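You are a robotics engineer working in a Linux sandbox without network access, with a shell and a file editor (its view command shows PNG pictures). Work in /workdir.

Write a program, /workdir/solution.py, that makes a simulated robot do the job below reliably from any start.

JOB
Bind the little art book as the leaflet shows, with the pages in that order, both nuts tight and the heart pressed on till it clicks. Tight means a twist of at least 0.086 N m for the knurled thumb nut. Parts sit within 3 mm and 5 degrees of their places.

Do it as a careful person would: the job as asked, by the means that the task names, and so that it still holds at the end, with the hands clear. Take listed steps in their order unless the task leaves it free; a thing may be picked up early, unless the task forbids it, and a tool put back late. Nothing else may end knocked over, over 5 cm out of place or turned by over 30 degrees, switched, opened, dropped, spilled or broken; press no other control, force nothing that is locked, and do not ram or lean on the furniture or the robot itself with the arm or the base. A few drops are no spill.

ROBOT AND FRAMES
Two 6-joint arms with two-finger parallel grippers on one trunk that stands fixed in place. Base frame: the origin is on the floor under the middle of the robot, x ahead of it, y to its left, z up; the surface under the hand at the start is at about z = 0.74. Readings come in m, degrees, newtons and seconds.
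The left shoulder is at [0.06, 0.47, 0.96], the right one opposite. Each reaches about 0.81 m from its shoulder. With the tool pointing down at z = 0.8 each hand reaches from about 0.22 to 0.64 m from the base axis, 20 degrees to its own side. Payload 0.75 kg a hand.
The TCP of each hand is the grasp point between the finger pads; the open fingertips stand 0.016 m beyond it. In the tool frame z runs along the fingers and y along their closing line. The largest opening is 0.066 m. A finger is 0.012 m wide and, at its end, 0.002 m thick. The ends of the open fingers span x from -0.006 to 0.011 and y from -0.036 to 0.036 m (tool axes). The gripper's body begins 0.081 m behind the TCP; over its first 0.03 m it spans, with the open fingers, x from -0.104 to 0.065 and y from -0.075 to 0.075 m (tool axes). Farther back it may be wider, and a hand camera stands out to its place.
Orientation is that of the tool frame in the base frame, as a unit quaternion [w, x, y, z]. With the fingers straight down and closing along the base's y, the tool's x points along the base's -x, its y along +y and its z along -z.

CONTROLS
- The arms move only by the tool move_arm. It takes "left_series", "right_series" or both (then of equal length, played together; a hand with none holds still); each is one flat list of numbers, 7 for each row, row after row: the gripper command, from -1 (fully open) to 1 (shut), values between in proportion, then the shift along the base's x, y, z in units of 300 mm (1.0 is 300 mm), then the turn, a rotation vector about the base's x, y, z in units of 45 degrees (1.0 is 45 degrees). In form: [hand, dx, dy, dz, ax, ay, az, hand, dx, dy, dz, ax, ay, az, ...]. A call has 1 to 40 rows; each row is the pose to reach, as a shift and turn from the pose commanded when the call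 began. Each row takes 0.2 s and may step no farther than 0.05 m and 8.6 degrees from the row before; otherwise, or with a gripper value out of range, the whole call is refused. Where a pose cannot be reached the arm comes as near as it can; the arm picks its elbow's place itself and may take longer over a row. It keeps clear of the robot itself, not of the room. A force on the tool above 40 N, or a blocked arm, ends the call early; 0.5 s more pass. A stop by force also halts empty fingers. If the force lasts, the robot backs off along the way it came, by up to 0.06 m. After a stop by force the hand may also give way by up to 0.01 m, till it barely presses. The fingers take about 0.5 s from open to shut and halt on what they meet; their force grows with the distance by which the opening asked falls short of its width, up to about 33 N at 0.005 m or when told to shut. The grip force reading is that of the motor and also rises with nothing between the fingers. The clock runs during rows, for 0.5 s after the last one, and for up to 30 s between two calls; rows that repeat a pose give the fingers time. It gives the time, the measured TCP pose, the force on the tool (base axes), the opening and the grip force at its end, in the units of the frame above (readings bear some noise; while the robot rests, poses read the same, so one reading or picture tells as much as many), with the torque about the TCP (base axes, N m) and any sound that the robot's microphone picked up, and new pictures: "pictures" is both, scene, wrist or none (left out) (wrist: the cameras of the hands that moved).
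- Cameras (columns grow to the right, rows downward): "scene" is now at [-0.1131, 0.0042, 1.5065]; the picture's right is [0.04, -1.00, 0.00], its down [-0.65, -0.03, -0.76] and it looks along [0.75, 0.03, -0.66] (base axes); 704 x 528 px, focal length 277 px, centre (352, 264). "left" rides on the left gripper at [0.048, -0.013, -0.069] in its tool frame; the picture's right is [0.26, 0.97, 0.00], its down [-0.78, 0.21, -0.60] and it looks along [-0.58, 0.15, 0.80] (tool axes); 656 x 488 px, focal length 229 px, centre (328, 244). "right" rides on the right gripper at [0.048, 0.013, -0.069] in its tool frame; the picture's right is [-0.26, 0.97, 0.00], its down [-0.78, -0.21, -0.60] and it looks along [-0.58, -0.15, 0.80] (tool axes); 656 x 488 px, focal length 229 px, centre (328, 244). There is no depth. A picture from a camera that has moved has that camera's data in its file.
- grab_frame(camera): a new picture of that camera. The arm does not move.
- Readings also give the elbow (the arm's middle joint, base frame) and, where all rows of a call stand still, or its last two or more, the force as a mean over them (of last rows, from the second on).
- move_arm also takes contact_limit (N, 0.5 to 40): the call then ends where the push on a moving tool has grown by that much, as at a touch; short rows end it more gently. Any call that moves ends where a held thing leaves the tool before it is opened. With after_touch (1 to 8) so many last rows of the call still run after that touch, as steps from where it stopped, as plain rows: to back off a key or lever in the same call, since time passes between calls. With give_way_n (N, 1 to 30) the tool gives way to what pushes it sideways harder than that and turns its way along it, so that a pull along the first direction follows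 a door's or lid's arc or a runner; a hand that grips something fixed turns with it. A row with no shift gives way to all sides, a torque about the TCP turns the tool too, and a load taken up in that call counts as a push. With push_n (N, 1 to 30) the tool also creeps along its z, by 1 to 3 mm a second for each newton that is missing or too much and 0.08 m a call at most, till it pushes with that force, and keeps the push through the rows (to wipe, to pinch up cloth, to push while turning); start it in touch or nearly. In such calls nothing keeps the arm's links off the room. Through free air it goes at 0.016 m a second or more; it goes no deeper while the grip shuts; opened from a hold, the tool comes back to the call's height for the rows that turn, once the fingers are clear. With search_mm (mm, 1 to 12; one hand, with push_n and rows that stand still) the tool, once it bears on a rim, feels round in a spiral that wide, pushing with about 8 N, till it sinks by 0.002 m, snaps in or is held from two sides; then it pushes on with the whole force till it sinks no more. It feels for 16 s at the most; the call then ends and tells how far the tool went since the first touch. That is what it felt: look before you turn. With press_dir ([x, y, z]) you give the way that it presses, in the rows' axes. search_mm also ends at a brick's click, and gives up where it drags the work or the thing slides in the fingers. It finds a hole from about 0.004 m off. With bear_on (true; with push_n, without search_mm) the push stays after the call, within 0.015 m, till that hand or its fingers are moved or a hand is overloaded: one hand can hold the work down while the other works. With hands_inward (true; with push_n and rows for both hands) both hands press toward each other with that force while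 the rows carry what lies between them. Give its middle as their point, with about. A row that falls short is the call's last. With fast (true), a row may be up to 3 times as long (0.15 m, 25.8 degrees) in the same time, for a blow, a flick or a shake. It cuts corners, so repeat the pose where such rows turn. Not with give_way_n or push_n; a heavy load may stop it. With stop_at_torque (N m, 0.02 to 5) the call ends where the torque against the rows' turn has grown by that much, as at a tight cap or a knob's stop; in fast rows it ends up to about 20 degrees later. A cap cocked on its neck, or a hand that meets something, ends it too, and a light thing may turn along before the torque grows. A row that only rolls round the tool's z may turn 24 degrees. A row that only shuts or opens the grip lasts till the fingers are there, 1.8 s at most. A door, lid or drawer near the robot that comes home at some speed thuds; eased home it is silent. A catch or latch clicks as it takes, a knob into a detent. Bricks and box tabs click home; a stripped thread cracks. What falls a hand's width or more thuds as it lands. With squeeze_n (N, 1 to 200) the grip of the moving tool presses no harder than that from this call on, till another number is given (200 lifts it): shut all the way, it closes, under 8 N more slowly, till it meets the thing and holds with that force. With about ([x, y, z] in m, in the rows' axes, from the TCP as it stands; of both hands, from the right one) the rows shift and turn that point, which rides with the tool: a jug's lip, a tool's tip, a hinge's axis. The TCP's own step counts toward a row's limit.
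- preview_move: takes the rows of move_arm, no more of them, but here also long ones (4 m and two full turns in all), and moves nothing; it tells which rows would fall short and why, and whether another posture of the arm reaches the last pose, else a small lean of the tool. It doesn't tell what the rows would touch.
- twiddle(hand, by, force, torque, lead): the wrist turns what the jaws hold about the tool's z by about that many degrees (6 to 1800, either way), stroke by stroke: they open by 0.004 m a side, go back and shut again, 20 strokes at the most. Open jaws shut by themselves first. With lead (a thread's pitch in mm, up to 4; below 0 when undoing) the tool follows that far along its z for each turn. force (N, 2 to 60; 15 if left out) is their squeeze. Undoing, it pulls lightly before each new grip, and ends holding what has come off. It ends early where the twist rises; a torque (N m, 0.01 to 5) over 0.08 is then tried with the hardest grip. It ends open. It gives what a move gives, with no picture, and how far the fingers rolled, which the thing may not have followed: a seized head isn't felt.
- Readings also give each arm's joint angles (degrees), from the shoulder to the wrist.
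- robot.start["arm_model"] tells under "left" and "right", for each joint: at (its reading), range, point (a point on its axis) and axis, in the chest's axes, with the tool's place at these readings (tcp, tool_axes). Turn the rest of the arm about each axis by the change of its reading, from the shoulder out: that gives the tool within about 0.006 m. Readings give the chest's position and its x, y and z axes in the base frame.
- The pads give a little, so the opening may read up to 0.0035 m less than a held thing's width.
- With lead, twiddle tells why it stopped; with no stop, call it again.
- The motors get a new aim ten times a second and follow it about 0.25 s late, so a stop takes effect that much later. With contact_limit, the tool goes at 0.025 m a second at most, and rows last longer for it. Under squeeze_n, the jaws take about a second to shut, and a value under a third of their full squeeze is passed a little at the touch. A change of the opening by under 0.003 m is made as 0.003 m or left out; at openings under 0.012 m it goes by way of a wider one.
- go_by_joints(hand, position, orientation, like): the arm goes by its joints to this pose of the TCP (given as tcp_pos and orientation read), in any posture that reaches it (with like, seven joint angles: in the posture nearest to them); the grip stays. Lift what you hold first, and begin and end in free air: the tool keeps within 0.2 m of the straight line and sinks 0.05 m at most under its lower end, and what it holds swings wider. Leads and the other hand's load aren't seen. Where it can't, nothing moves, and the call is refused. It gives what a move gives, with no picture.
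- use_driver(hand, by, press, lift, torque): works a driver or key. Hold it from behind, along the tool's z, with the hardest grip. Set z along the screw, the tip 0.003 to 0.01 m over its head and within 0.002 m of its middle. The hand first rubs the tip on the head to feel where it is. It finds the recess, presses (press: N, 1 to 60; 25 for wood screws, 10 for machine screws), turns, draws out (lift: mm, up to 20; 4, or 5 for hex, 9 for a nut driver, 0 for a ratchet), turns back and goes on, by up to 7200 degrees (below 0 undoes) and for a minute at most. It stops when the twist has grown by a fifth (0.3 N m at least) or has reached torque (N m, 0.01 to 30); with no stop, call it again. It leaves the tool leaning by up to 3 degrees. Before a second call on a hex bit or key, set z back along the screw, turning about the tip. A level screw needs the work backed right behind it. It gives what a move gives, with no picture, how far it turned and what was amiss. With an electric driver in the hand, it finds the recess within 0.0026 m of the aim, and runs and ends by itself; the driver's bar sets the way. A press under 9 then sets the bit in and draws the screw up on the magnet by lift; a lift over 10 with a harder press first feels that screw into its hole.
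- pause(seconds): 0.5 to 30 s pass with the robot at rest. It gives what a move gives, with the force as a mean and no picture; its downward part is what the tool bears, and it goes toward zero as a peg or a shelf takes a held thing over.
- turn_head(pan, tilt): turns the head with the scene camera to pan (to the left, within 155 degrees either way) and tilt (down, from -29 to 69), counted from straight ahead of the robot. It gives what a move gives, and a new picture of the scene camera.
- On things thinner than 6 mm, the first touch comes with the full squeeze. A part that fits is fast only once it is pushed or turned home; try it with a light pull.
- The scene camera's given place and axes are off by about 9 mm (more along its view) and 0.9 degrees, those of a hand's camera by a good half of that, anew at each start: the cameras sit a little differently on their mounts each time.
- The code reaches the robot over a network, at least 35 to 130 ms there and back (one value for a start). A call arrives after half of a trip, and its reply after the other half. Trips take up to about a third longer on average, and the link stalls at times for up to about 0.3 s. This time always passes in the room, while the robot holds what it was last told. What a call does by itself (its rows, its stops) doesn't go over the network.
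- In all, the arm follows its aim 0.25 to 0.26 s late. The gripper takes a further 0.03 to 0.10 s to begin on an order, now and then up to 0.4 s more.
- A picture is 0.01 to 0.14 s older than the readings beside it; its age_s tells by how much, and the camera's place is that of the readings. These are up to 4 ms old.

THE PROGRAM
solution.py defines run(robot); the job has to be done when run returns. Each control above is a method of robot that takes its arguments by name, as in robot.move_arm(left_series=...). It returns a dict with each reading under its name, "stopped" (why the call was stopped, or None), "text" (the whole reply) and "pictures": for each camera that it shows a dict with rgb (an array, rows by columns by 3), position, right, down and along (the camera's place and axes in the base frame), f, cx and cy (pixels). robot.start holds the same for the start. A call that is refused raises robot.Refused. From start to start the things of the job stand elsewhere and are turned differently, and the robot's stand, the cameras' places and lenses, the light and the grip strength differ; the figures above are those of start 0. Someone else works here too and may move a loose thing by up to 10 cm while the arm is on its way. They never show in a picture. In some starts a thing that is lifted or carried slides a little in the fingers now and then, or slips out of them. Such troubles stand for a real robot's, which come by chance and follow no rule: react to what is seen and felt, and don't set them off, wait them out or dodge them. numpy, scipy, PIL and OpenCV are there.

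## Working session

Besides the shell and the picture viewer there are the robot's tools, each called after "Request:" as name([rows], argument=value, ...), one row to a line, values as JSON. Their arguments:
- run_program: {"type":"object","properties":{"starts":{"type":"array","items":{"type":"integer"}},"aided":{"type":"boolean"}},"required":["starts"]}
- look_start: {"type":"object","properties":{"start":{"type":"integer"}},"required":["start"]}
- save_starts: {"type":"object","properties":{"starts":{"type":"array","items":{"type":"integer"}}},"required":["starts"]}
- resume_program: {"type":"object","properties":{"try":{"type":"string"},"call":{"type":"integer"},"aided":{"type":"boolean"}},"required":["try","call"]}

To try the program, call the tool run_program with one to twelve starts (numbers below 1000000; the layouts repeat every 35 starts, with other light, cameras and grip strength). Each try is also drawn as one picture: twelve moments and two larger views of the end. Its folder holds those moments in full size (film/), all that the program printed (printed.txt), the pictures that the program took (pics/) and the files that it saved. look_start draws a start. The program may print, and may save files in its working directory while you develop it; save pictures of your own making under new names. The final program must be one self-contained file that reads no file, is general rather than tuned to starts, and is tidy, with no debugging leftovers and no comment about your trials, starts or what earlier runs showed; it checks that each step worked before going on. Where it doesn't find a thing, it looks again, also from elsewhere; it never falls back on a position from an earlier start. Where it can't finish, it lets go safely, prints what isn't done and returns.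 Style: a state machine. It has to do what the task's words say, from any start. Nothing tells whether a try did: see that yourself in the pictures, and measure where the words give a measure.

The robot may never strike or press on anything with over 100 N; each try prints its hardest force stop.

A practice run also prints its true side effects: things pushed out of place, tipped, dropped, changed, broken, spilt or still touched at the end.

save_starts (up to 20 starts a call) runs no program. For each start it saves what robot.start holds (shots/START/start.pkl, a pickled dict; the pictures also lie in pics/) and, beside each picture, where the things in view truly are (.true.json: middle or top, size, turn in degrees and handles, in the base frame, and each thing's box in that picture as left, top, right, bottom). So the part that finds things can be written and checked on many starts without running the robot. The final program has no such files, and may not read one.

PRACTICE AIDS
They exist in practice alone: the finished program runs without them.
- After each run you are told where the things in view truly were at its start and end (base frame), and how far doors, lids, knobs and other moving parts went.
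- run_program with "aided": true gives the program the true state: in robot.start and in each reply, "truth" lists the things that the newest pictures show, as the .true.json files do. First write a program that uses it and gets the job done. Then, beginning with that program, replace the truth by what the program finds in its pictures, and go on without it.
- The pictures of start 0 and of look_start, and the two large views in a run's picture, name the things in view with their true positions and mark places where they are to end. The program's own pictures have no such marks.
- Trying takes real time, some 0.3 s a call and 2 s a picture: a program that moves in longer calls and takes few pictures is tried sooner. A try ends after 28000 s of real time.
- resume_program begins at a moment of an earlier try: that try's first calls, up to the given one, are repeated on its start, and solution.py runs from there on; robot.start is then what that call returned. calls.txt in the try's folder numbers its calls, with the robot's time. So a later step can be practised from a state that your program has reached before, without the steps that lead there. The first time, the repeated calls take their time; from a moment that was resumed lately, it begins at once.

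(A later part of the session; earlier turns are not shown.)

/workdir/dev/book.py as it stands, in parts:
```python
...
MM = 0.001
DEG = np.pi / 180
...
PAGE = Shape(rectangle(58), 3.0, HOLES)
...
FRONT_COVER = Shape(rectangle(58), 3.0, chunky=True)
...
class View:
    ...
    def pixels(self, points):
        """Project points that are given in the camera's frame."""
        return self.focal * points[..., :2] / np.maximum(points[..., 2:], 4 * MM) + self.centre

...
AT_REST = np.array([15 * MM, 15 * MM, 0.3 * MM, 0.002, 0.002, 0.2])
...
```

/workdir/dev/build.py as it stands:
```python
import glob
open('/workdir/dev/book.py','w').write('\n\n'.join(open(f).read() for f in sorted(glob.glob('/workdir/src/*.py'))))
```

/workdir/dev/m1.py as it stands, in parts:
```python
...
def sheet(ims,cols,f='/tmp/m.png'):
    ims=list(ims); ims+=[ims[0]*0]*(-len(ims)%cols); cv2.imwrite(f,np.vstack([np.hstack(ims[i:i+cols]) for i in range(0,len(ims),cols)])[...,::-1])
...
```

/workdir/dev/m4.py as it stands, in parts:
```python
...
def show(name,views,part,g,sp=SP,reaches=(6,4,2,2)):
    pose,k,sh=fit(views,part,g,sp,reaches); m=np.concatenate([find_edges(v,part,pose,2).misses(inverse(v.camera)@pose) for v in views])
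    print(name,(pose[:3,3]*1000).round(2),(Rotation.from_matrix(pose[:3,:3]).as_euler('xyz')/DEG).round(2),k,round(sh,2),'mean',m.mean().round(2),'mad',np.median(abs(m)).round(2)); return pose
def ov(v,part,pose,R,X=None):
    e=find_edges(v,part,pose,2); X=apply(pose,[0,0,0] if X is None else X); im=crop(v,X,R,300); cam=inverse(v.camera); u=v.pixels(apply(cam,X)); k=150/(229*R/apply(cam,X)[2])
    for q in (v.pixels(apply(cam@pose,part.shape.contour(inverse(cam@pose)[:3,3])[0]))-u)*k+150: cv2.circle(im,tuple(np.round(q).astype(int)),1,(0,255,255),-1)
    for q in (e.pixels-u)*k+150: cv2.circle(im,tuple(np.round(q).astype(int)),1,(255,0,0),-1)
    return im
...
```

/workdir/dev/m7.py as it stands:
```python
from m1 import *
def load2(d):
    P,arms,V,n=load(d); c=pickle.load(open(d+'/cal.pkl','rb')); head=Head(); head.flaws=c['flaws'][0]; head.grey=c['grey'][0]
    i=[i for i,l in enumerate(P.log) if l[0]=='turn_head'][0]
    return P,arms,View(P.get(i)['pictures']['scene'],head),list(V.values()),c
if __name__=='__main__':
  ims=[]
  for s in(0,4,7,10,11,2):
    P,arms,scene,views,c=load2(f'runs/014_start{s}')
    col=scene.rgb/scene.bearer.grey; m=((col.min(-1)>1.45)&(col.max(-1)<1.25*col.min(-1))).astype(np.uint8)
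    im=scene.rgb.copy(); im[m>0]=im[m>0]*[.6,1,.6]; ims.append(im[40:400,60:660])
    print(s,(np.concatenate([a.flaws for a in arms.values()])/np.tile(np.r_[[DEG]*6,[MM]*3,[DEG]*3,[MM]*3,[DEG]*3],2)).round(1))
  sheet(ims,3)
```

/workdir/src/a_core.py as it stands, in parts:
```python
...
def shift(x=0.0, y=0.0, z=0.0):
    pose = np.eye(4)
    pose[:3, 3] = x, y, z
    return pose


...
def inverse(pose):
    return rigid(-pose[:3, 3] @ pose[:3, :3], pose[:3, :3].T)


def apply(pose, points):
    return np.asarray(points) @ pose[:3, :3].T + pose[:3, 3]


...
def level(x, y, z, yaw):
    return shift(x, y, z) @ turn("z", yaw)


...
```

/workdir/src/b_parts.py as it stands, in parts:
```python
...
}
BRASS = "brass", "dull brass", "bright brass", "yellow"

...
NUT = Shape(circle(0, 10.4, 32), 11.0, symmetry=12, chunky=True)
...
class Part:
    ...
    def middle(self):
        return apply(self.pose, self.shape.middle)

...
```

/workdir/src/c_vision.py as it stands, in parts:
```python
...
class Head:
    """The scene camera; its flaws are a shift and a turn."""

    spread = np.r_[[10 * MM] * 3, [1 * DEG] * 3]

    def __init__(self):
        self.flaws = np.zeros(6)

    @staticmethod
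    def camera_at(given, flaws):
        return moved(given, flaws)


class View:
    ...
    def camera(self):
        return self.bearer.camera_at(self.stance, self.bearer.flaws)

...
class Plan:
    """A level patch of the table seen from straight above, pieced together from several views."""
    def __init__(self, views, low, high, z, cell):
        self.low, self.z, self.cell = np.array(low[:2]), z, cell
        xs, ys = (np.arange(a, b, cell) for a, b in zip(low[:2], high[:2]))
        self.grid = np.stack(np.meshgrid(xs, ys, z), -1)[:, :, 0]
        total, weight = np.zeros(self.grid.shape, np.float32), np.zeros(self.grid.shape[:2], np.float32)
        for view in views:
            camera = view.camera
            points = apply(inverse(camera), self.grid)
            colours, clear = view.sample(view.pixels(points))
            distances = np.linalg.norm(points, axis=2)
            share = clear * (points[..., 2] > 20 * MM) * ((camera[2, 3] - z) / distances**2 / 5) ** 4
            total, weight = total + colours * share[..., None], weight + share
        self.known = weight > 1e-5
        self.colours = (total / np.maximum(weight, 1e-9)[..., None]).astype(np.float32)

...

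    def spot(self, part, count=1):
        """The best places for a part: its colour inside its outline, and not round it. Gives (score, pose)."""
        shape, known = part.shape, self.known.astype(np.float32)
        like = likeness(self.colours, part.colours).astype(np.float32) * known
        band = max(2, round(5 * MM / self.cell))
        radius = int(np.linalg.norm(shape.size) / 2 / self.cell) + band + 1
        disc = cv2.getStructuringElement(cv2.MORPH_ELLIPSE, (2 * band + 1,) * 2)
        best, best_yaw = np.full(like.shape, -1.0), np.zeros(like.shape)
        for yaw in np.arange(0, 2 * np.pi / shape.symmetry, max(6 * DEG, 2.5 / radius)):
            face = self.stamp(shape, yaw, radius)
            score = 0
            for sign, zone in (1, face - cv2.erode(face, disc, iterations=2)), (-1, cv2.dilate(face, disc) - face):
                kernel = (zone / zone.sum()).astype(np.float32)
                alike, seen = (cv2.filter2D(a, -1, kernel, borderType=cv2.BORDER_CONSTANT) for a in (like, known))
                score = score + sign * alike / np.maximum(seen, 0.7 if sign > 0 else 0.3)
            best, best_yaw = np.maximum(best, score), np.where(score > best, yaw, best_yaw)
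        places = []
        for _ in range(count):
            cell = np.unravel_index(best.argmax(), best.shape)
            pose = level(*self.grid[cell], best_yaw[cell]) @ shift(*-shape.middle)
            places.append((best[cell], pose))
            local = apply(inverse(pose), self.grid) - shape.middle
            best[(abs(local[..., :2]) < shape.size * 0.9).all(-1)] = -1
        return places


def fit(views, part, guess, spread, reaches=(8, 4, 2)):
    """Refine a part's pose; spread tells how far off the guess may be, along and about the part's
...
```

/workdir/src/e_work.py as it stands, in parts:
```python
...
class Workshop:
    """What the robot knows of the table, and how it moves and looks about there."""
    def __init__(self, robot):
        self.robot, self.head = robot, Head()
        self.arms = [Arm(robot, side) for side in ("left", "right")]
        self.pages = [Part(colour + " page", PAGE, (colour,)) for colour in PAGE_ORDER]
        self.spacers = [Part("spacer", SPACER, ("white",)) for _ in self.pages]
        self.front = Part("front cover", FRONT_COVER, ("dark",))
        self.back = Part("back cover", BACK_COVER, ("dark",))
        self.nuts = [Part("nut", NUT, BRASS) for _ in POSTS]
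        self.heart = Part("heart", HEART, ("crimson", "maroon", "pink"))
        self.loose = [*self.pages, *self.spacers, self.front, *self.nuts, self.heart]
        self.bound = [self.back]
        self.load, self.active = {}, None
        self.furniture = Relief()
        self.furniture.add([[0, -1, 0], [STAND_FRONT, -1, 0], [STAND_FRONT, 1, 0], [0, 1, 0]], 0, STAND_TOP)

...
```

View /tmp/m.png

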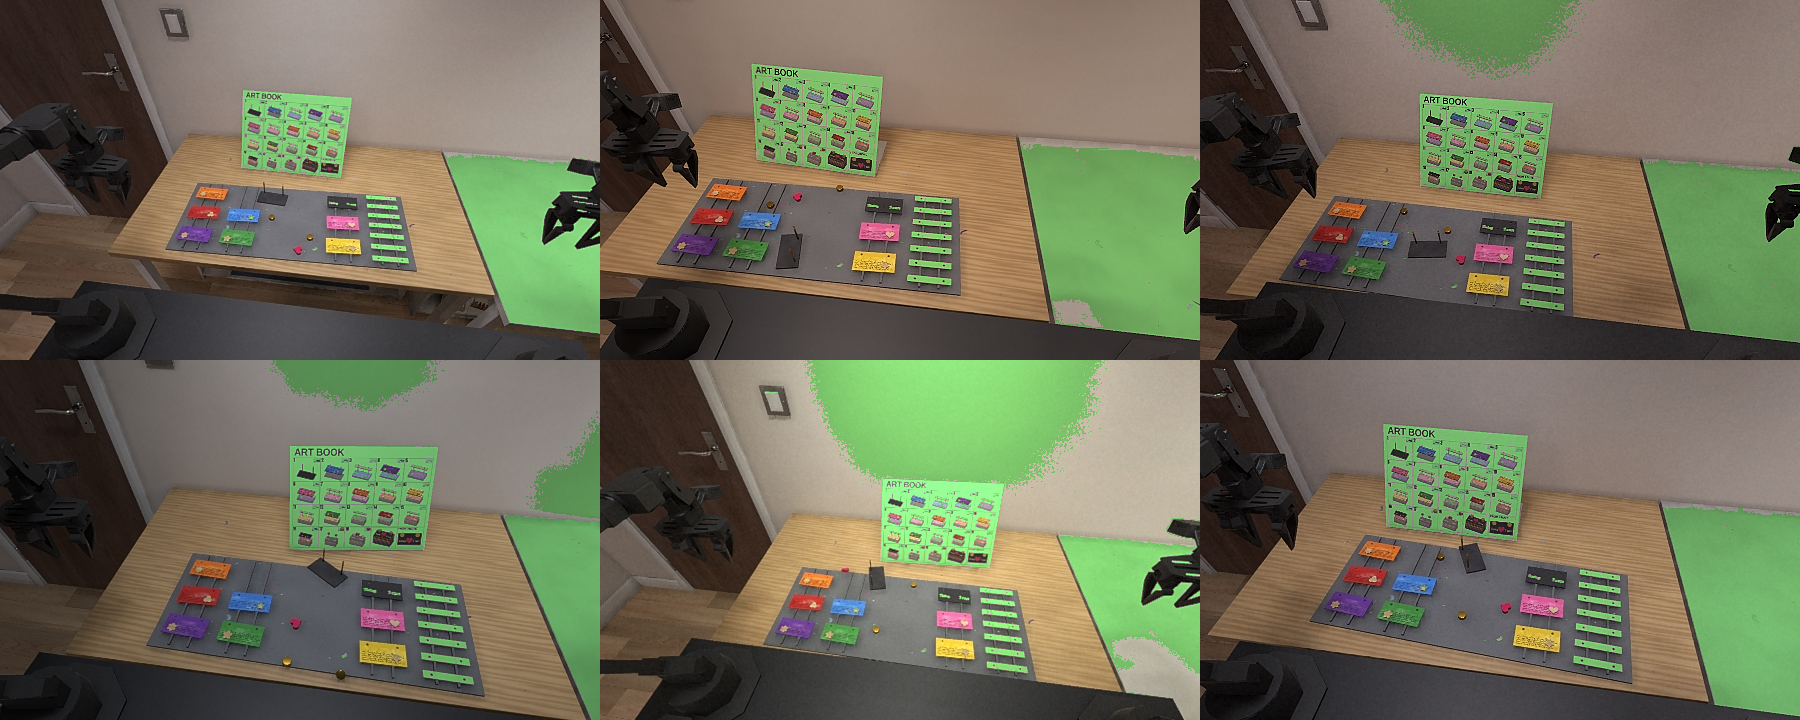

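```bash
cd /workdir && cat > dev/m8.py <<'E'
from m7 import *
P,arms,scene,views,c=load2('runs/014_start10'); cam=scene.camera
def ray(u): d=cam[:3,:3]@np.r_[(np.array(u)-scene.centre)/scene.focal,1]; return d
F=[cam[:3,3]+ray(u)*(.742-cam[2,3])/ray(u)[2] for u in((350,228),(484,230))]; e=(F[0]-F[1]); print(F,np.linalg.norm(e)); e/=np.linalg.norm(e); nrm=np.cross(e,[0,0,1])
def res(x): return np.concatenate([scene.pixels(apply(inverse(cam),f+nrm*x[0]+[0,0,x[1]]))-u for f,u in zip(F,((350,127),(497,128)))])
r=least_squares(res,[.05,.3]); print(r.x,r.fun,np.degrees(np.arctan2(*r.x)))
for s in(0,4,7,10,11,2):
    P,arms,scene,views,c=load2(f'runs/014_start{s}'); T=np.array([t['centre'] for t in P.start['truth']]); 
    E=[]
    for p in c['pages']: m=apply(p,PAGE.middle); E.append((m-T[np.linalg.norm(T-m,axis=1).argmin()])[:2]*1000)
    print(s,np.round(E).tolist(),(c['flaws'][0]/np.r_[[MM]*3,[DEG]*3]).round(1),scene.stance[:3,3])
E
python3 dev/m8.py
```

```text
[array([0.67, 0.14, 0.74]), array([ 0.72, -0.28,  0.74])] 0.42054405258451993
[0.16 0.25] [ 0.99 -0.2   0.06  0.21] 32.56383760644296Traceback (most recent call last):
  File "/workdir/dev/m8.py", line 8, in <module>
    P,arms,scene,views,c=load2(f'runs/014_start{s}'); T=np.array([t['centre'] for t in P.start['truth']]);
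                                                                                       ~~~~~~~^^^^^^^^^
KeyError: 'truth'
```

```bash
cd /workdir && python3 - <<'E'
p='/workdir/src/c_vision.py'; s=open(p).read()
s=s.replace("spread = np.r_[[10 * MM] * 3, [1 * DEG] * 3]","spread = np.r_[[30 * MM] * 3, [3 * DEG] * 3]")
s=s.replace("self.known = weight > 1e-5","self.known = weight > 1e-5")
s=s.replace('''    def spot(self, part, count=1):
        """The best places for a part: its colour inside its outline, and not round it. Gives (score, pose)."""
        shape, known = part.shape, self.known.astype(np.float32)
''','''    def within(self, shape, pose, margin):
        """The cells that lie in the box round a shape."""
        local = apply(inverse(pose), self.grid) - shape.middle
        return (abs(local[..., :2]) < shape.size / 2 + margin).all(-1)

    def spot(self, part, count=1, taken=False):
        """The best places for a part, outside the cells that are taken: where its colour is
        inside its outline and not round it."""
        shape, known = part.shape, (self.known & ~np.asarray(taken)).astype(np.float32)
''')
s=s.replace('''            score = 0
            for sign, zone in (1, face - cv2.erode(face, disc, iterations=2)), (-1, cv2.dilate(face, disc) - face):
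                kernel = (zone / zone.sum()).astype(np.float32)
                alike, seen = (cv2.filter2D(a, -1, kernel, borderType=cv2.BORDER_CONSTANT) for a in (like, known))
                score = score + sign * alike / np.maximum(seen, 0.7 if sign > 0 else 0.3)
''','''            means, sight = [], 1.0
            for zone, enough in (face - cv2.erode(face, disc, iterations=2), 0.75), (cv2.dilate(face, disc) - face, 0.5):
                kernel = (zone / zone.sum()).astype(np.float32)
                alike, seen = (cv2.filter2D(a, -1, kernel, borderType=cv2.BORDER_CONSTANT) for a in (like, known))
                means.append(alike / np.maximum(seen, 0.05))
                sight = sight * np.minimum(seen / enough, 1) ** 2
            score = (means[0] - means[1]) * sight
''')
s=s.replace('''            local = apply(inverse(pose), self.grid) - shape.middle
            best[(abs(local[..., :2]) < shape.size * 0.9).all(-1)] = -1
''','''            best[self.within(shape, pose, 0.4 * shape.size)] = -1
''')
s=s.replace("for yaw in np.arange(0, 2 * np.pi / shape.symmetry, max(6 * DEG, 2.5 / radius)):","for yaw in np.arange(0, 2 * np.pi / shape.symmetry, max(6 * DEG, 3 / radius)):")
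open(p,'w').write(s)
p='/workdir/src/b_parts.py'; s=open(p).read()
s=s.replace('''BRASS = "brass", "dull brass", "bright brass", "yellow"''','''BRASS = "brass", "dull brass", "bright brass"''')
open(p,'w').write(s)
p='/workdir/src/e_work.py'; s=open(p).read()
s=s.replace('Part("nut", NUT, BRASS)','Part("nut", NUT, (*BRASS, "yellow", "white"))')
open(p,'w').write(s)
E
python3 dev/build.py; cat > dev/m9.py <<'E'
from m7 import *
import time
for s in(0,4,7,10,11,2):
    P,arms,scene,views,c=load2(f'runs/014_start{s}'); w=Workshop(P); w.head=scene.bearer
    for p,q in zip(w.pages,c['pages']): p.pose=q
    t=time.time(); far=max(p.middle[0] for p in w.pages)
    plan=Plan([scene],(far+.05,-.5),(far+.4,.7),.742,.003); col=plan.colours
    white=((col.min(-1)>1.45)&(col.max(-1)<1.25*col.min(-1))).astype(np.uint8); white=cv2.morphologyEx(white,cv2.MORPH_CLOSE,np.ones((5,5)))
    n,lab,st,ce=cv2.connectedComponentsWithStats(white); ymid=np.mean([p.middle[1] for p in w.pages])
    print(s,'leaflet',[(st[k,4],(plan.low+ce[k]*.003).round(2)) for k in range(1,n) if st[k,4]>200])
    plan=Plan(views+[scene],(.17,min(p.middle[1] for p in w.pages)-.3),(far+.17,max(p.middle[1] for p in w.pages)+.15),.756,.002); print(' plan',round(time.time()-t,1))
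    taken=np.zeros(plan.known.shape,bool)
    for p in w.pages: taken|=plan.within(p.shape,p.pose,.002)
    for part,K in((w.spacers[0],10),(w.front,4),(w.nuts[0],5),(w.heart,3)):
        t=time.time(); R=[]
        for sc,g in plan.spot(part,K,taken):
            sp=np.r_[[6*MM]*2,4*MM,.05,.05,1e-4 if part.shape is NUT else .2]
            near=sorted([v for v in views],key=lambda v:np.linalg.norm(v.camera[:3,3]-g[:3,3]))[:10]
            pose,k,sh=fit(near,part,g,sp,(6,3,2)); R.append(f'{sc:.2f}/{sh:.2f}/{k}@{pose[0,3]:.2f},{pose[1,3]:.2f},{pose[2,3]*1000:.0f}')
            if sh>.5 and sc>.3: taken|=plan.within(part.shape,pose,.002)
        print(' ',part.name,round(time.time()-t,1),*R)
E
python3 dev/m9.py
```

```text
0 leaflet [(np.int32(242), array([ 0.69, -0.22])), (np.int32(7268), array([0.92, 0.16]))]
 plan 0.4
  spacer 1.4 0.84/0.94/371@0.59,-0.22,757 0.83/0.96/280@0.68,-0.22,757 0.83/0.95/431@0.54,-0.22,757 0.82/0.95/472@0.40,-0.22,758 0.80/0.93/378@0.45,-0.22,758 0.79/0.93/459@0.49,-0.22,758 0.78/0.94/386@0.63,-0.22,757 0.51/0.34/24@0.78,-0.02,757 0.49/0.28/72@0.80,0.22,752 0.38/0.18/12@0.78,0.09,753
  front cover 1.3 1.30/0.32/27@0.20,0.20,755 0.83/0.88/232@0.61,0.19,750 0.80/0.61/184@0.62,-0.07,751 0.77/0.29/31@0.20,0.08,756
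  nut 0.3 0.81/0.74/90@0.53,0.17,757 0.68/0.78/94@0.46,0.03,758 0.41/0.35/17@0.79,-0.06,759 0.37/0.34/35@0.80,0.17,761 0.34/0.00/0@0.78,0.08,756
  heart 0.9 0.75/0.69/72@0.40,0.07,758 0.02/0.06/7@0.60,0.24,759 0.00/0.00/0@0.47,0.05,756
4 leaflet [(np.int32(6044), array([ 0.74, -0.42])), (np.int32(205), array([ 0.59, -0.03])), (np.int32(8855), array([0.83, 0.41]))]
 plan 0.4
  spacer 0.9 0.87/0.97/339@0.58,-0.03,757 0.84/0.93/424@0.53,-0.03,757 0.83/0.94/480@0.48,-0.03,757 0.82/0.97/509@0.44,-0.03,758 0.82/0.97/443@0.35,-0.03,758 0.81/0.99/402@0.30,-0.03,759 0.80/0.97/500@0.39,-0.03,758 0.56/0.35/75@0.70,0.53,752 0.53/0.20/21@0.67,0.28,757 0.42/0.33/77@0.69,0.40,754
  front cover 1.2 1.14/0.44/133@0.19,0.03,744 0.75/0.25/30@0.19,0.34,755 0.74/0.78/295@0.34,0.37,751 0.65/0.49/125@0.52,0.11,751
  nut 0.3 0.76/0.77/40@0.60,0.26,757 0.63/0.70/153@0.50,0.46,758 0.43/0.38/24@0.68,0.30,765 0.40/0.25/24@0.72,0.57,753 0.35/0.18/30@0.53,0.08,760
  heart 0.9 0.78/0.75/98@0.54,0.39,757 0.18/0.10/6@0.70,0.29,756 0.08/0.00/0@0.70,0.23,756
7 leaflet [(np.int32(2259), array([ 0.71, -0.47])), (np.int32(9688), array([0.78, 0.17]))]
 plan 0.3
  spacer 0.9 0.81/0.95/411@0.43,-0.08,757 0.79/0.95/382@0.24,-0.07,758 0.79/0.93/427@0.47,-0.08,757 0.77/0.96/312@0.52,-0.08,757 0.77/0.94/448@0.29,-0.07,758 0.76/0.96/403@0.38,-0.08,757 0.73/0.96/445@0.33,-0.08,757 0.53/0.28/46@0.63,-0.01,757 0.45/0.26/48@0.65,0.09,757 0.39/0.28/45@0.65,0.27,749
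  front cover 1.2 0.79/0.84/319@0.36,0.26,751 0.73/0.00/1@0.18,0.55,756 0.72/0.57/211@0.46,0.06,752 0.69/0.27/101@0.19,-0.02,765
  nut 0.3 0.77/0.59/106@0.52,0.38,756 0.62/0.50/32@0.46,0.22,757 0.45/0.29/14@0.64,-0.05,758 0.43/0.14/6@0.67,-0.06,751 0.41/0.13/5@0.62,-0.01,769
  heart 0.9 0.85/0.61/85@0.36,0.16,758 0.46/0.16/8@0.67,-0.01,760 0.21/0.03/1@0.66,0.06,755
10 leaflet [(np.int32(8864), array([ 0.83, -0.05]))]
 plan 0.3
  spacer 0.9 0.82/0.81/322@0.47,-0.28,757 0.81/0.88/338@0.52,-0.28,757 0.80/0.83/277@0.57,-0.28,756 0.80/0.84/381@0.29,-0.28,758 0.79/0.85/425@0.43,-0.28,758 0.78/0.86/448@0.34,-0.28,758 0.76/0.82/405@0.38,-0.28,758 0.39/0.18/12@0.70,-0.18,755 0.39/0.15/22@0.67,0.06,758 0.27/0.38/15@0.69,-0.06,760
  front cover 1.2 1.07/0.10/17@0.18,0.00,752 0.86/0.13/28@0.18,0.16,750 0.76/0.35/161@0.28,-0.30,758 0.75/0.82/223@0.57,0.03,749
  nut 0.3 0.81/0.44/82@0.26,-0.04,756 0.80/0.56/125@0.28,0.09,758 0.39/0.39/25@0.68,0.02,759 0.38/0.35/22@0.67,0.10,759 0.35/0.00/0@0.70,-0.19,756
  heart 0.9 0.77/0.54/58@0.39,0.08,757 0.04/0.00/0@0.70,0.10,756 0.01/0.08/11@0.51,0.16,761
11 leaflet [(np.int32(9604), array([ 0.79, -0.04]))]
 plan 0.4
  spacer 0.9 0.94/0.93/406@0.49,-0.27,757 0.92/0.92/382@0.44,-0.27,757 0.88/0.92/338@0.53,-0.27,757 0.87/0.92/484@0.39,-0.26,757 0.82/0.92/500@0.35,-0.26,758 0.80/0.90/457@0.30,-0.26,758 0.77/0.92/378@0.26,-0.26,758 0.61/0.35/44@0.66,-0.20,757 0.41/0.15/34@0.64,0.09,756 0.34/0.30/27@0.66,-0.11,755
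  front cover 1.2 0.87/0.01/2@0.18,-0.37,758 0.86/0.01/3@0.17,0.47,756 0.86/0.12/41@0.18,0.01,758 0.80/0.02/6@0.18,0.16,762
  nut 0.3 0.73/0.73/93@0.53,0.02,757 0.70/0.80/225@0.33,0.12,758 0.48/0.28/18@0.66,-0.25,761 0.42/0.34/22@0.65,-0.20,762 0.41/0.36/23@0.64,0.04,761
  heart 0.9 0.61/0.72/106@0.57,0.28,755 0.05/0.08/11@0.47,0.19,764 0.02/0.00/0@0.66,0.13,756
2 leaflet [(np.int32(2423), array([ 0.76, -0.47])), (np.int32(10179), array([0.82, 0.29]))]
 plan 0.4
  spacer 0.9 0.81/0.81/273@0.28,-0.18,759 0.77/0.74/282@0.50,-0.20,757 0.76/0.74/309@0.32,-0.18,759 0.76/0.68/315@0.46,-0.19,758 0.75/0.70/296@0.41,-0.19,758 0.74/0.72/337@0.37,-0.19,758 0.73/0.73/265@0.55,-0.20,757 0.61/0.58/28@0.67,0.10,755 0.45/0.19/14@0.70,0.14,752 0.43/0.34/70@0.67,0.30,753
  front cover 1.2 1.11/0.77/110@0.56,0.19,751 1.01/0.30/55@0.18,0.21,749 0.89/0.27/102@0.18,-0.06,750 0.74/0.38/179@0.50,-0.05,753
  nut 0.3 0.80/0.57/69@0.36,0.16,758 0.79/0.83/124@0.56,0.26,757 0.40/0.16/5@0.71,0.14,755 0.39/0.16/5@0.68,0.14,757 0.37/0.18/11@0.67,0.18,759
  heart 0.9 0.84/0.53/41@0.41,0.05,758 0.44/0.11/3@0.69,0.09,756 0.27/0.09/6@0.73,0.19,749
```

```bash
cd /workdir && cat > dev/m10.py <<'E'
from m7 import *
from m4 import ov,show
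ims=[]
for s,g in((0,(.636,-.075,-89)),(4,(.528,.116,-90)),(11,(.481,-.122,-91))):
    P,arms,scene,views,c=load2(f'runs/014_start{s}'); f=Part('f',FRONT_COVER,('dark',)); g=level(g[0]+.006,g[1],.756,g[2]*DEG)@shift(y=.02)
    def vis(v): u=v.pixels(apply(inverse(v.camera),apply(g,PAGE.middle))); return 30<u[0]<620 and 30<u[1]<450 and v.clear[int(u[1]),int(u[0])]
    near=[v for v in sorted(views,key=lambda v:np.linalg.norm(v.camera[:3,3]-g[:3,3])) if vis(v)][:8]
    p=show('f',near,f,g,AT_REST,(12,6,3,2)); show('free',near,f,p,np.r_[[6*MM]*2,4*MM,.05,.05,.2],(6,3,2))
    ims+=[ov(v,f,p,.07,PAGE.middle) for v in near[:6]]
sheet(ims,6)
E
python3 dev/m10.py 2>&1 | tail -6
```

```text
f [655.24 -71.06 756.73] [  0.35   0.2  -88.46] 377 0.71 mean -0.51 mad 0.62
free [655.23 -71.06 756.76] [  0.43   0.22 -88.45] 387 0.73 mean -0.42 mad 0.6
f [558.01 114.49 757.04] [  0.24   0.16 -89.61] 354 0.75 mean -0.4 mad 0.48
free [557.95 114.48 757.11] [  0.38   0.21 -89.59] 353 0.74 mean -0.29 mad 0.44
f [ 515.88 -121.44  756.85] [  0.53   0.21 -90.7 ] 260 0.54 mean -0.33 mad 0.65
free [ 516.14 -121.37  756.76] [  0.41   0.3  -90.47] 350 0.73 mean -0.25 mad 0.45
```

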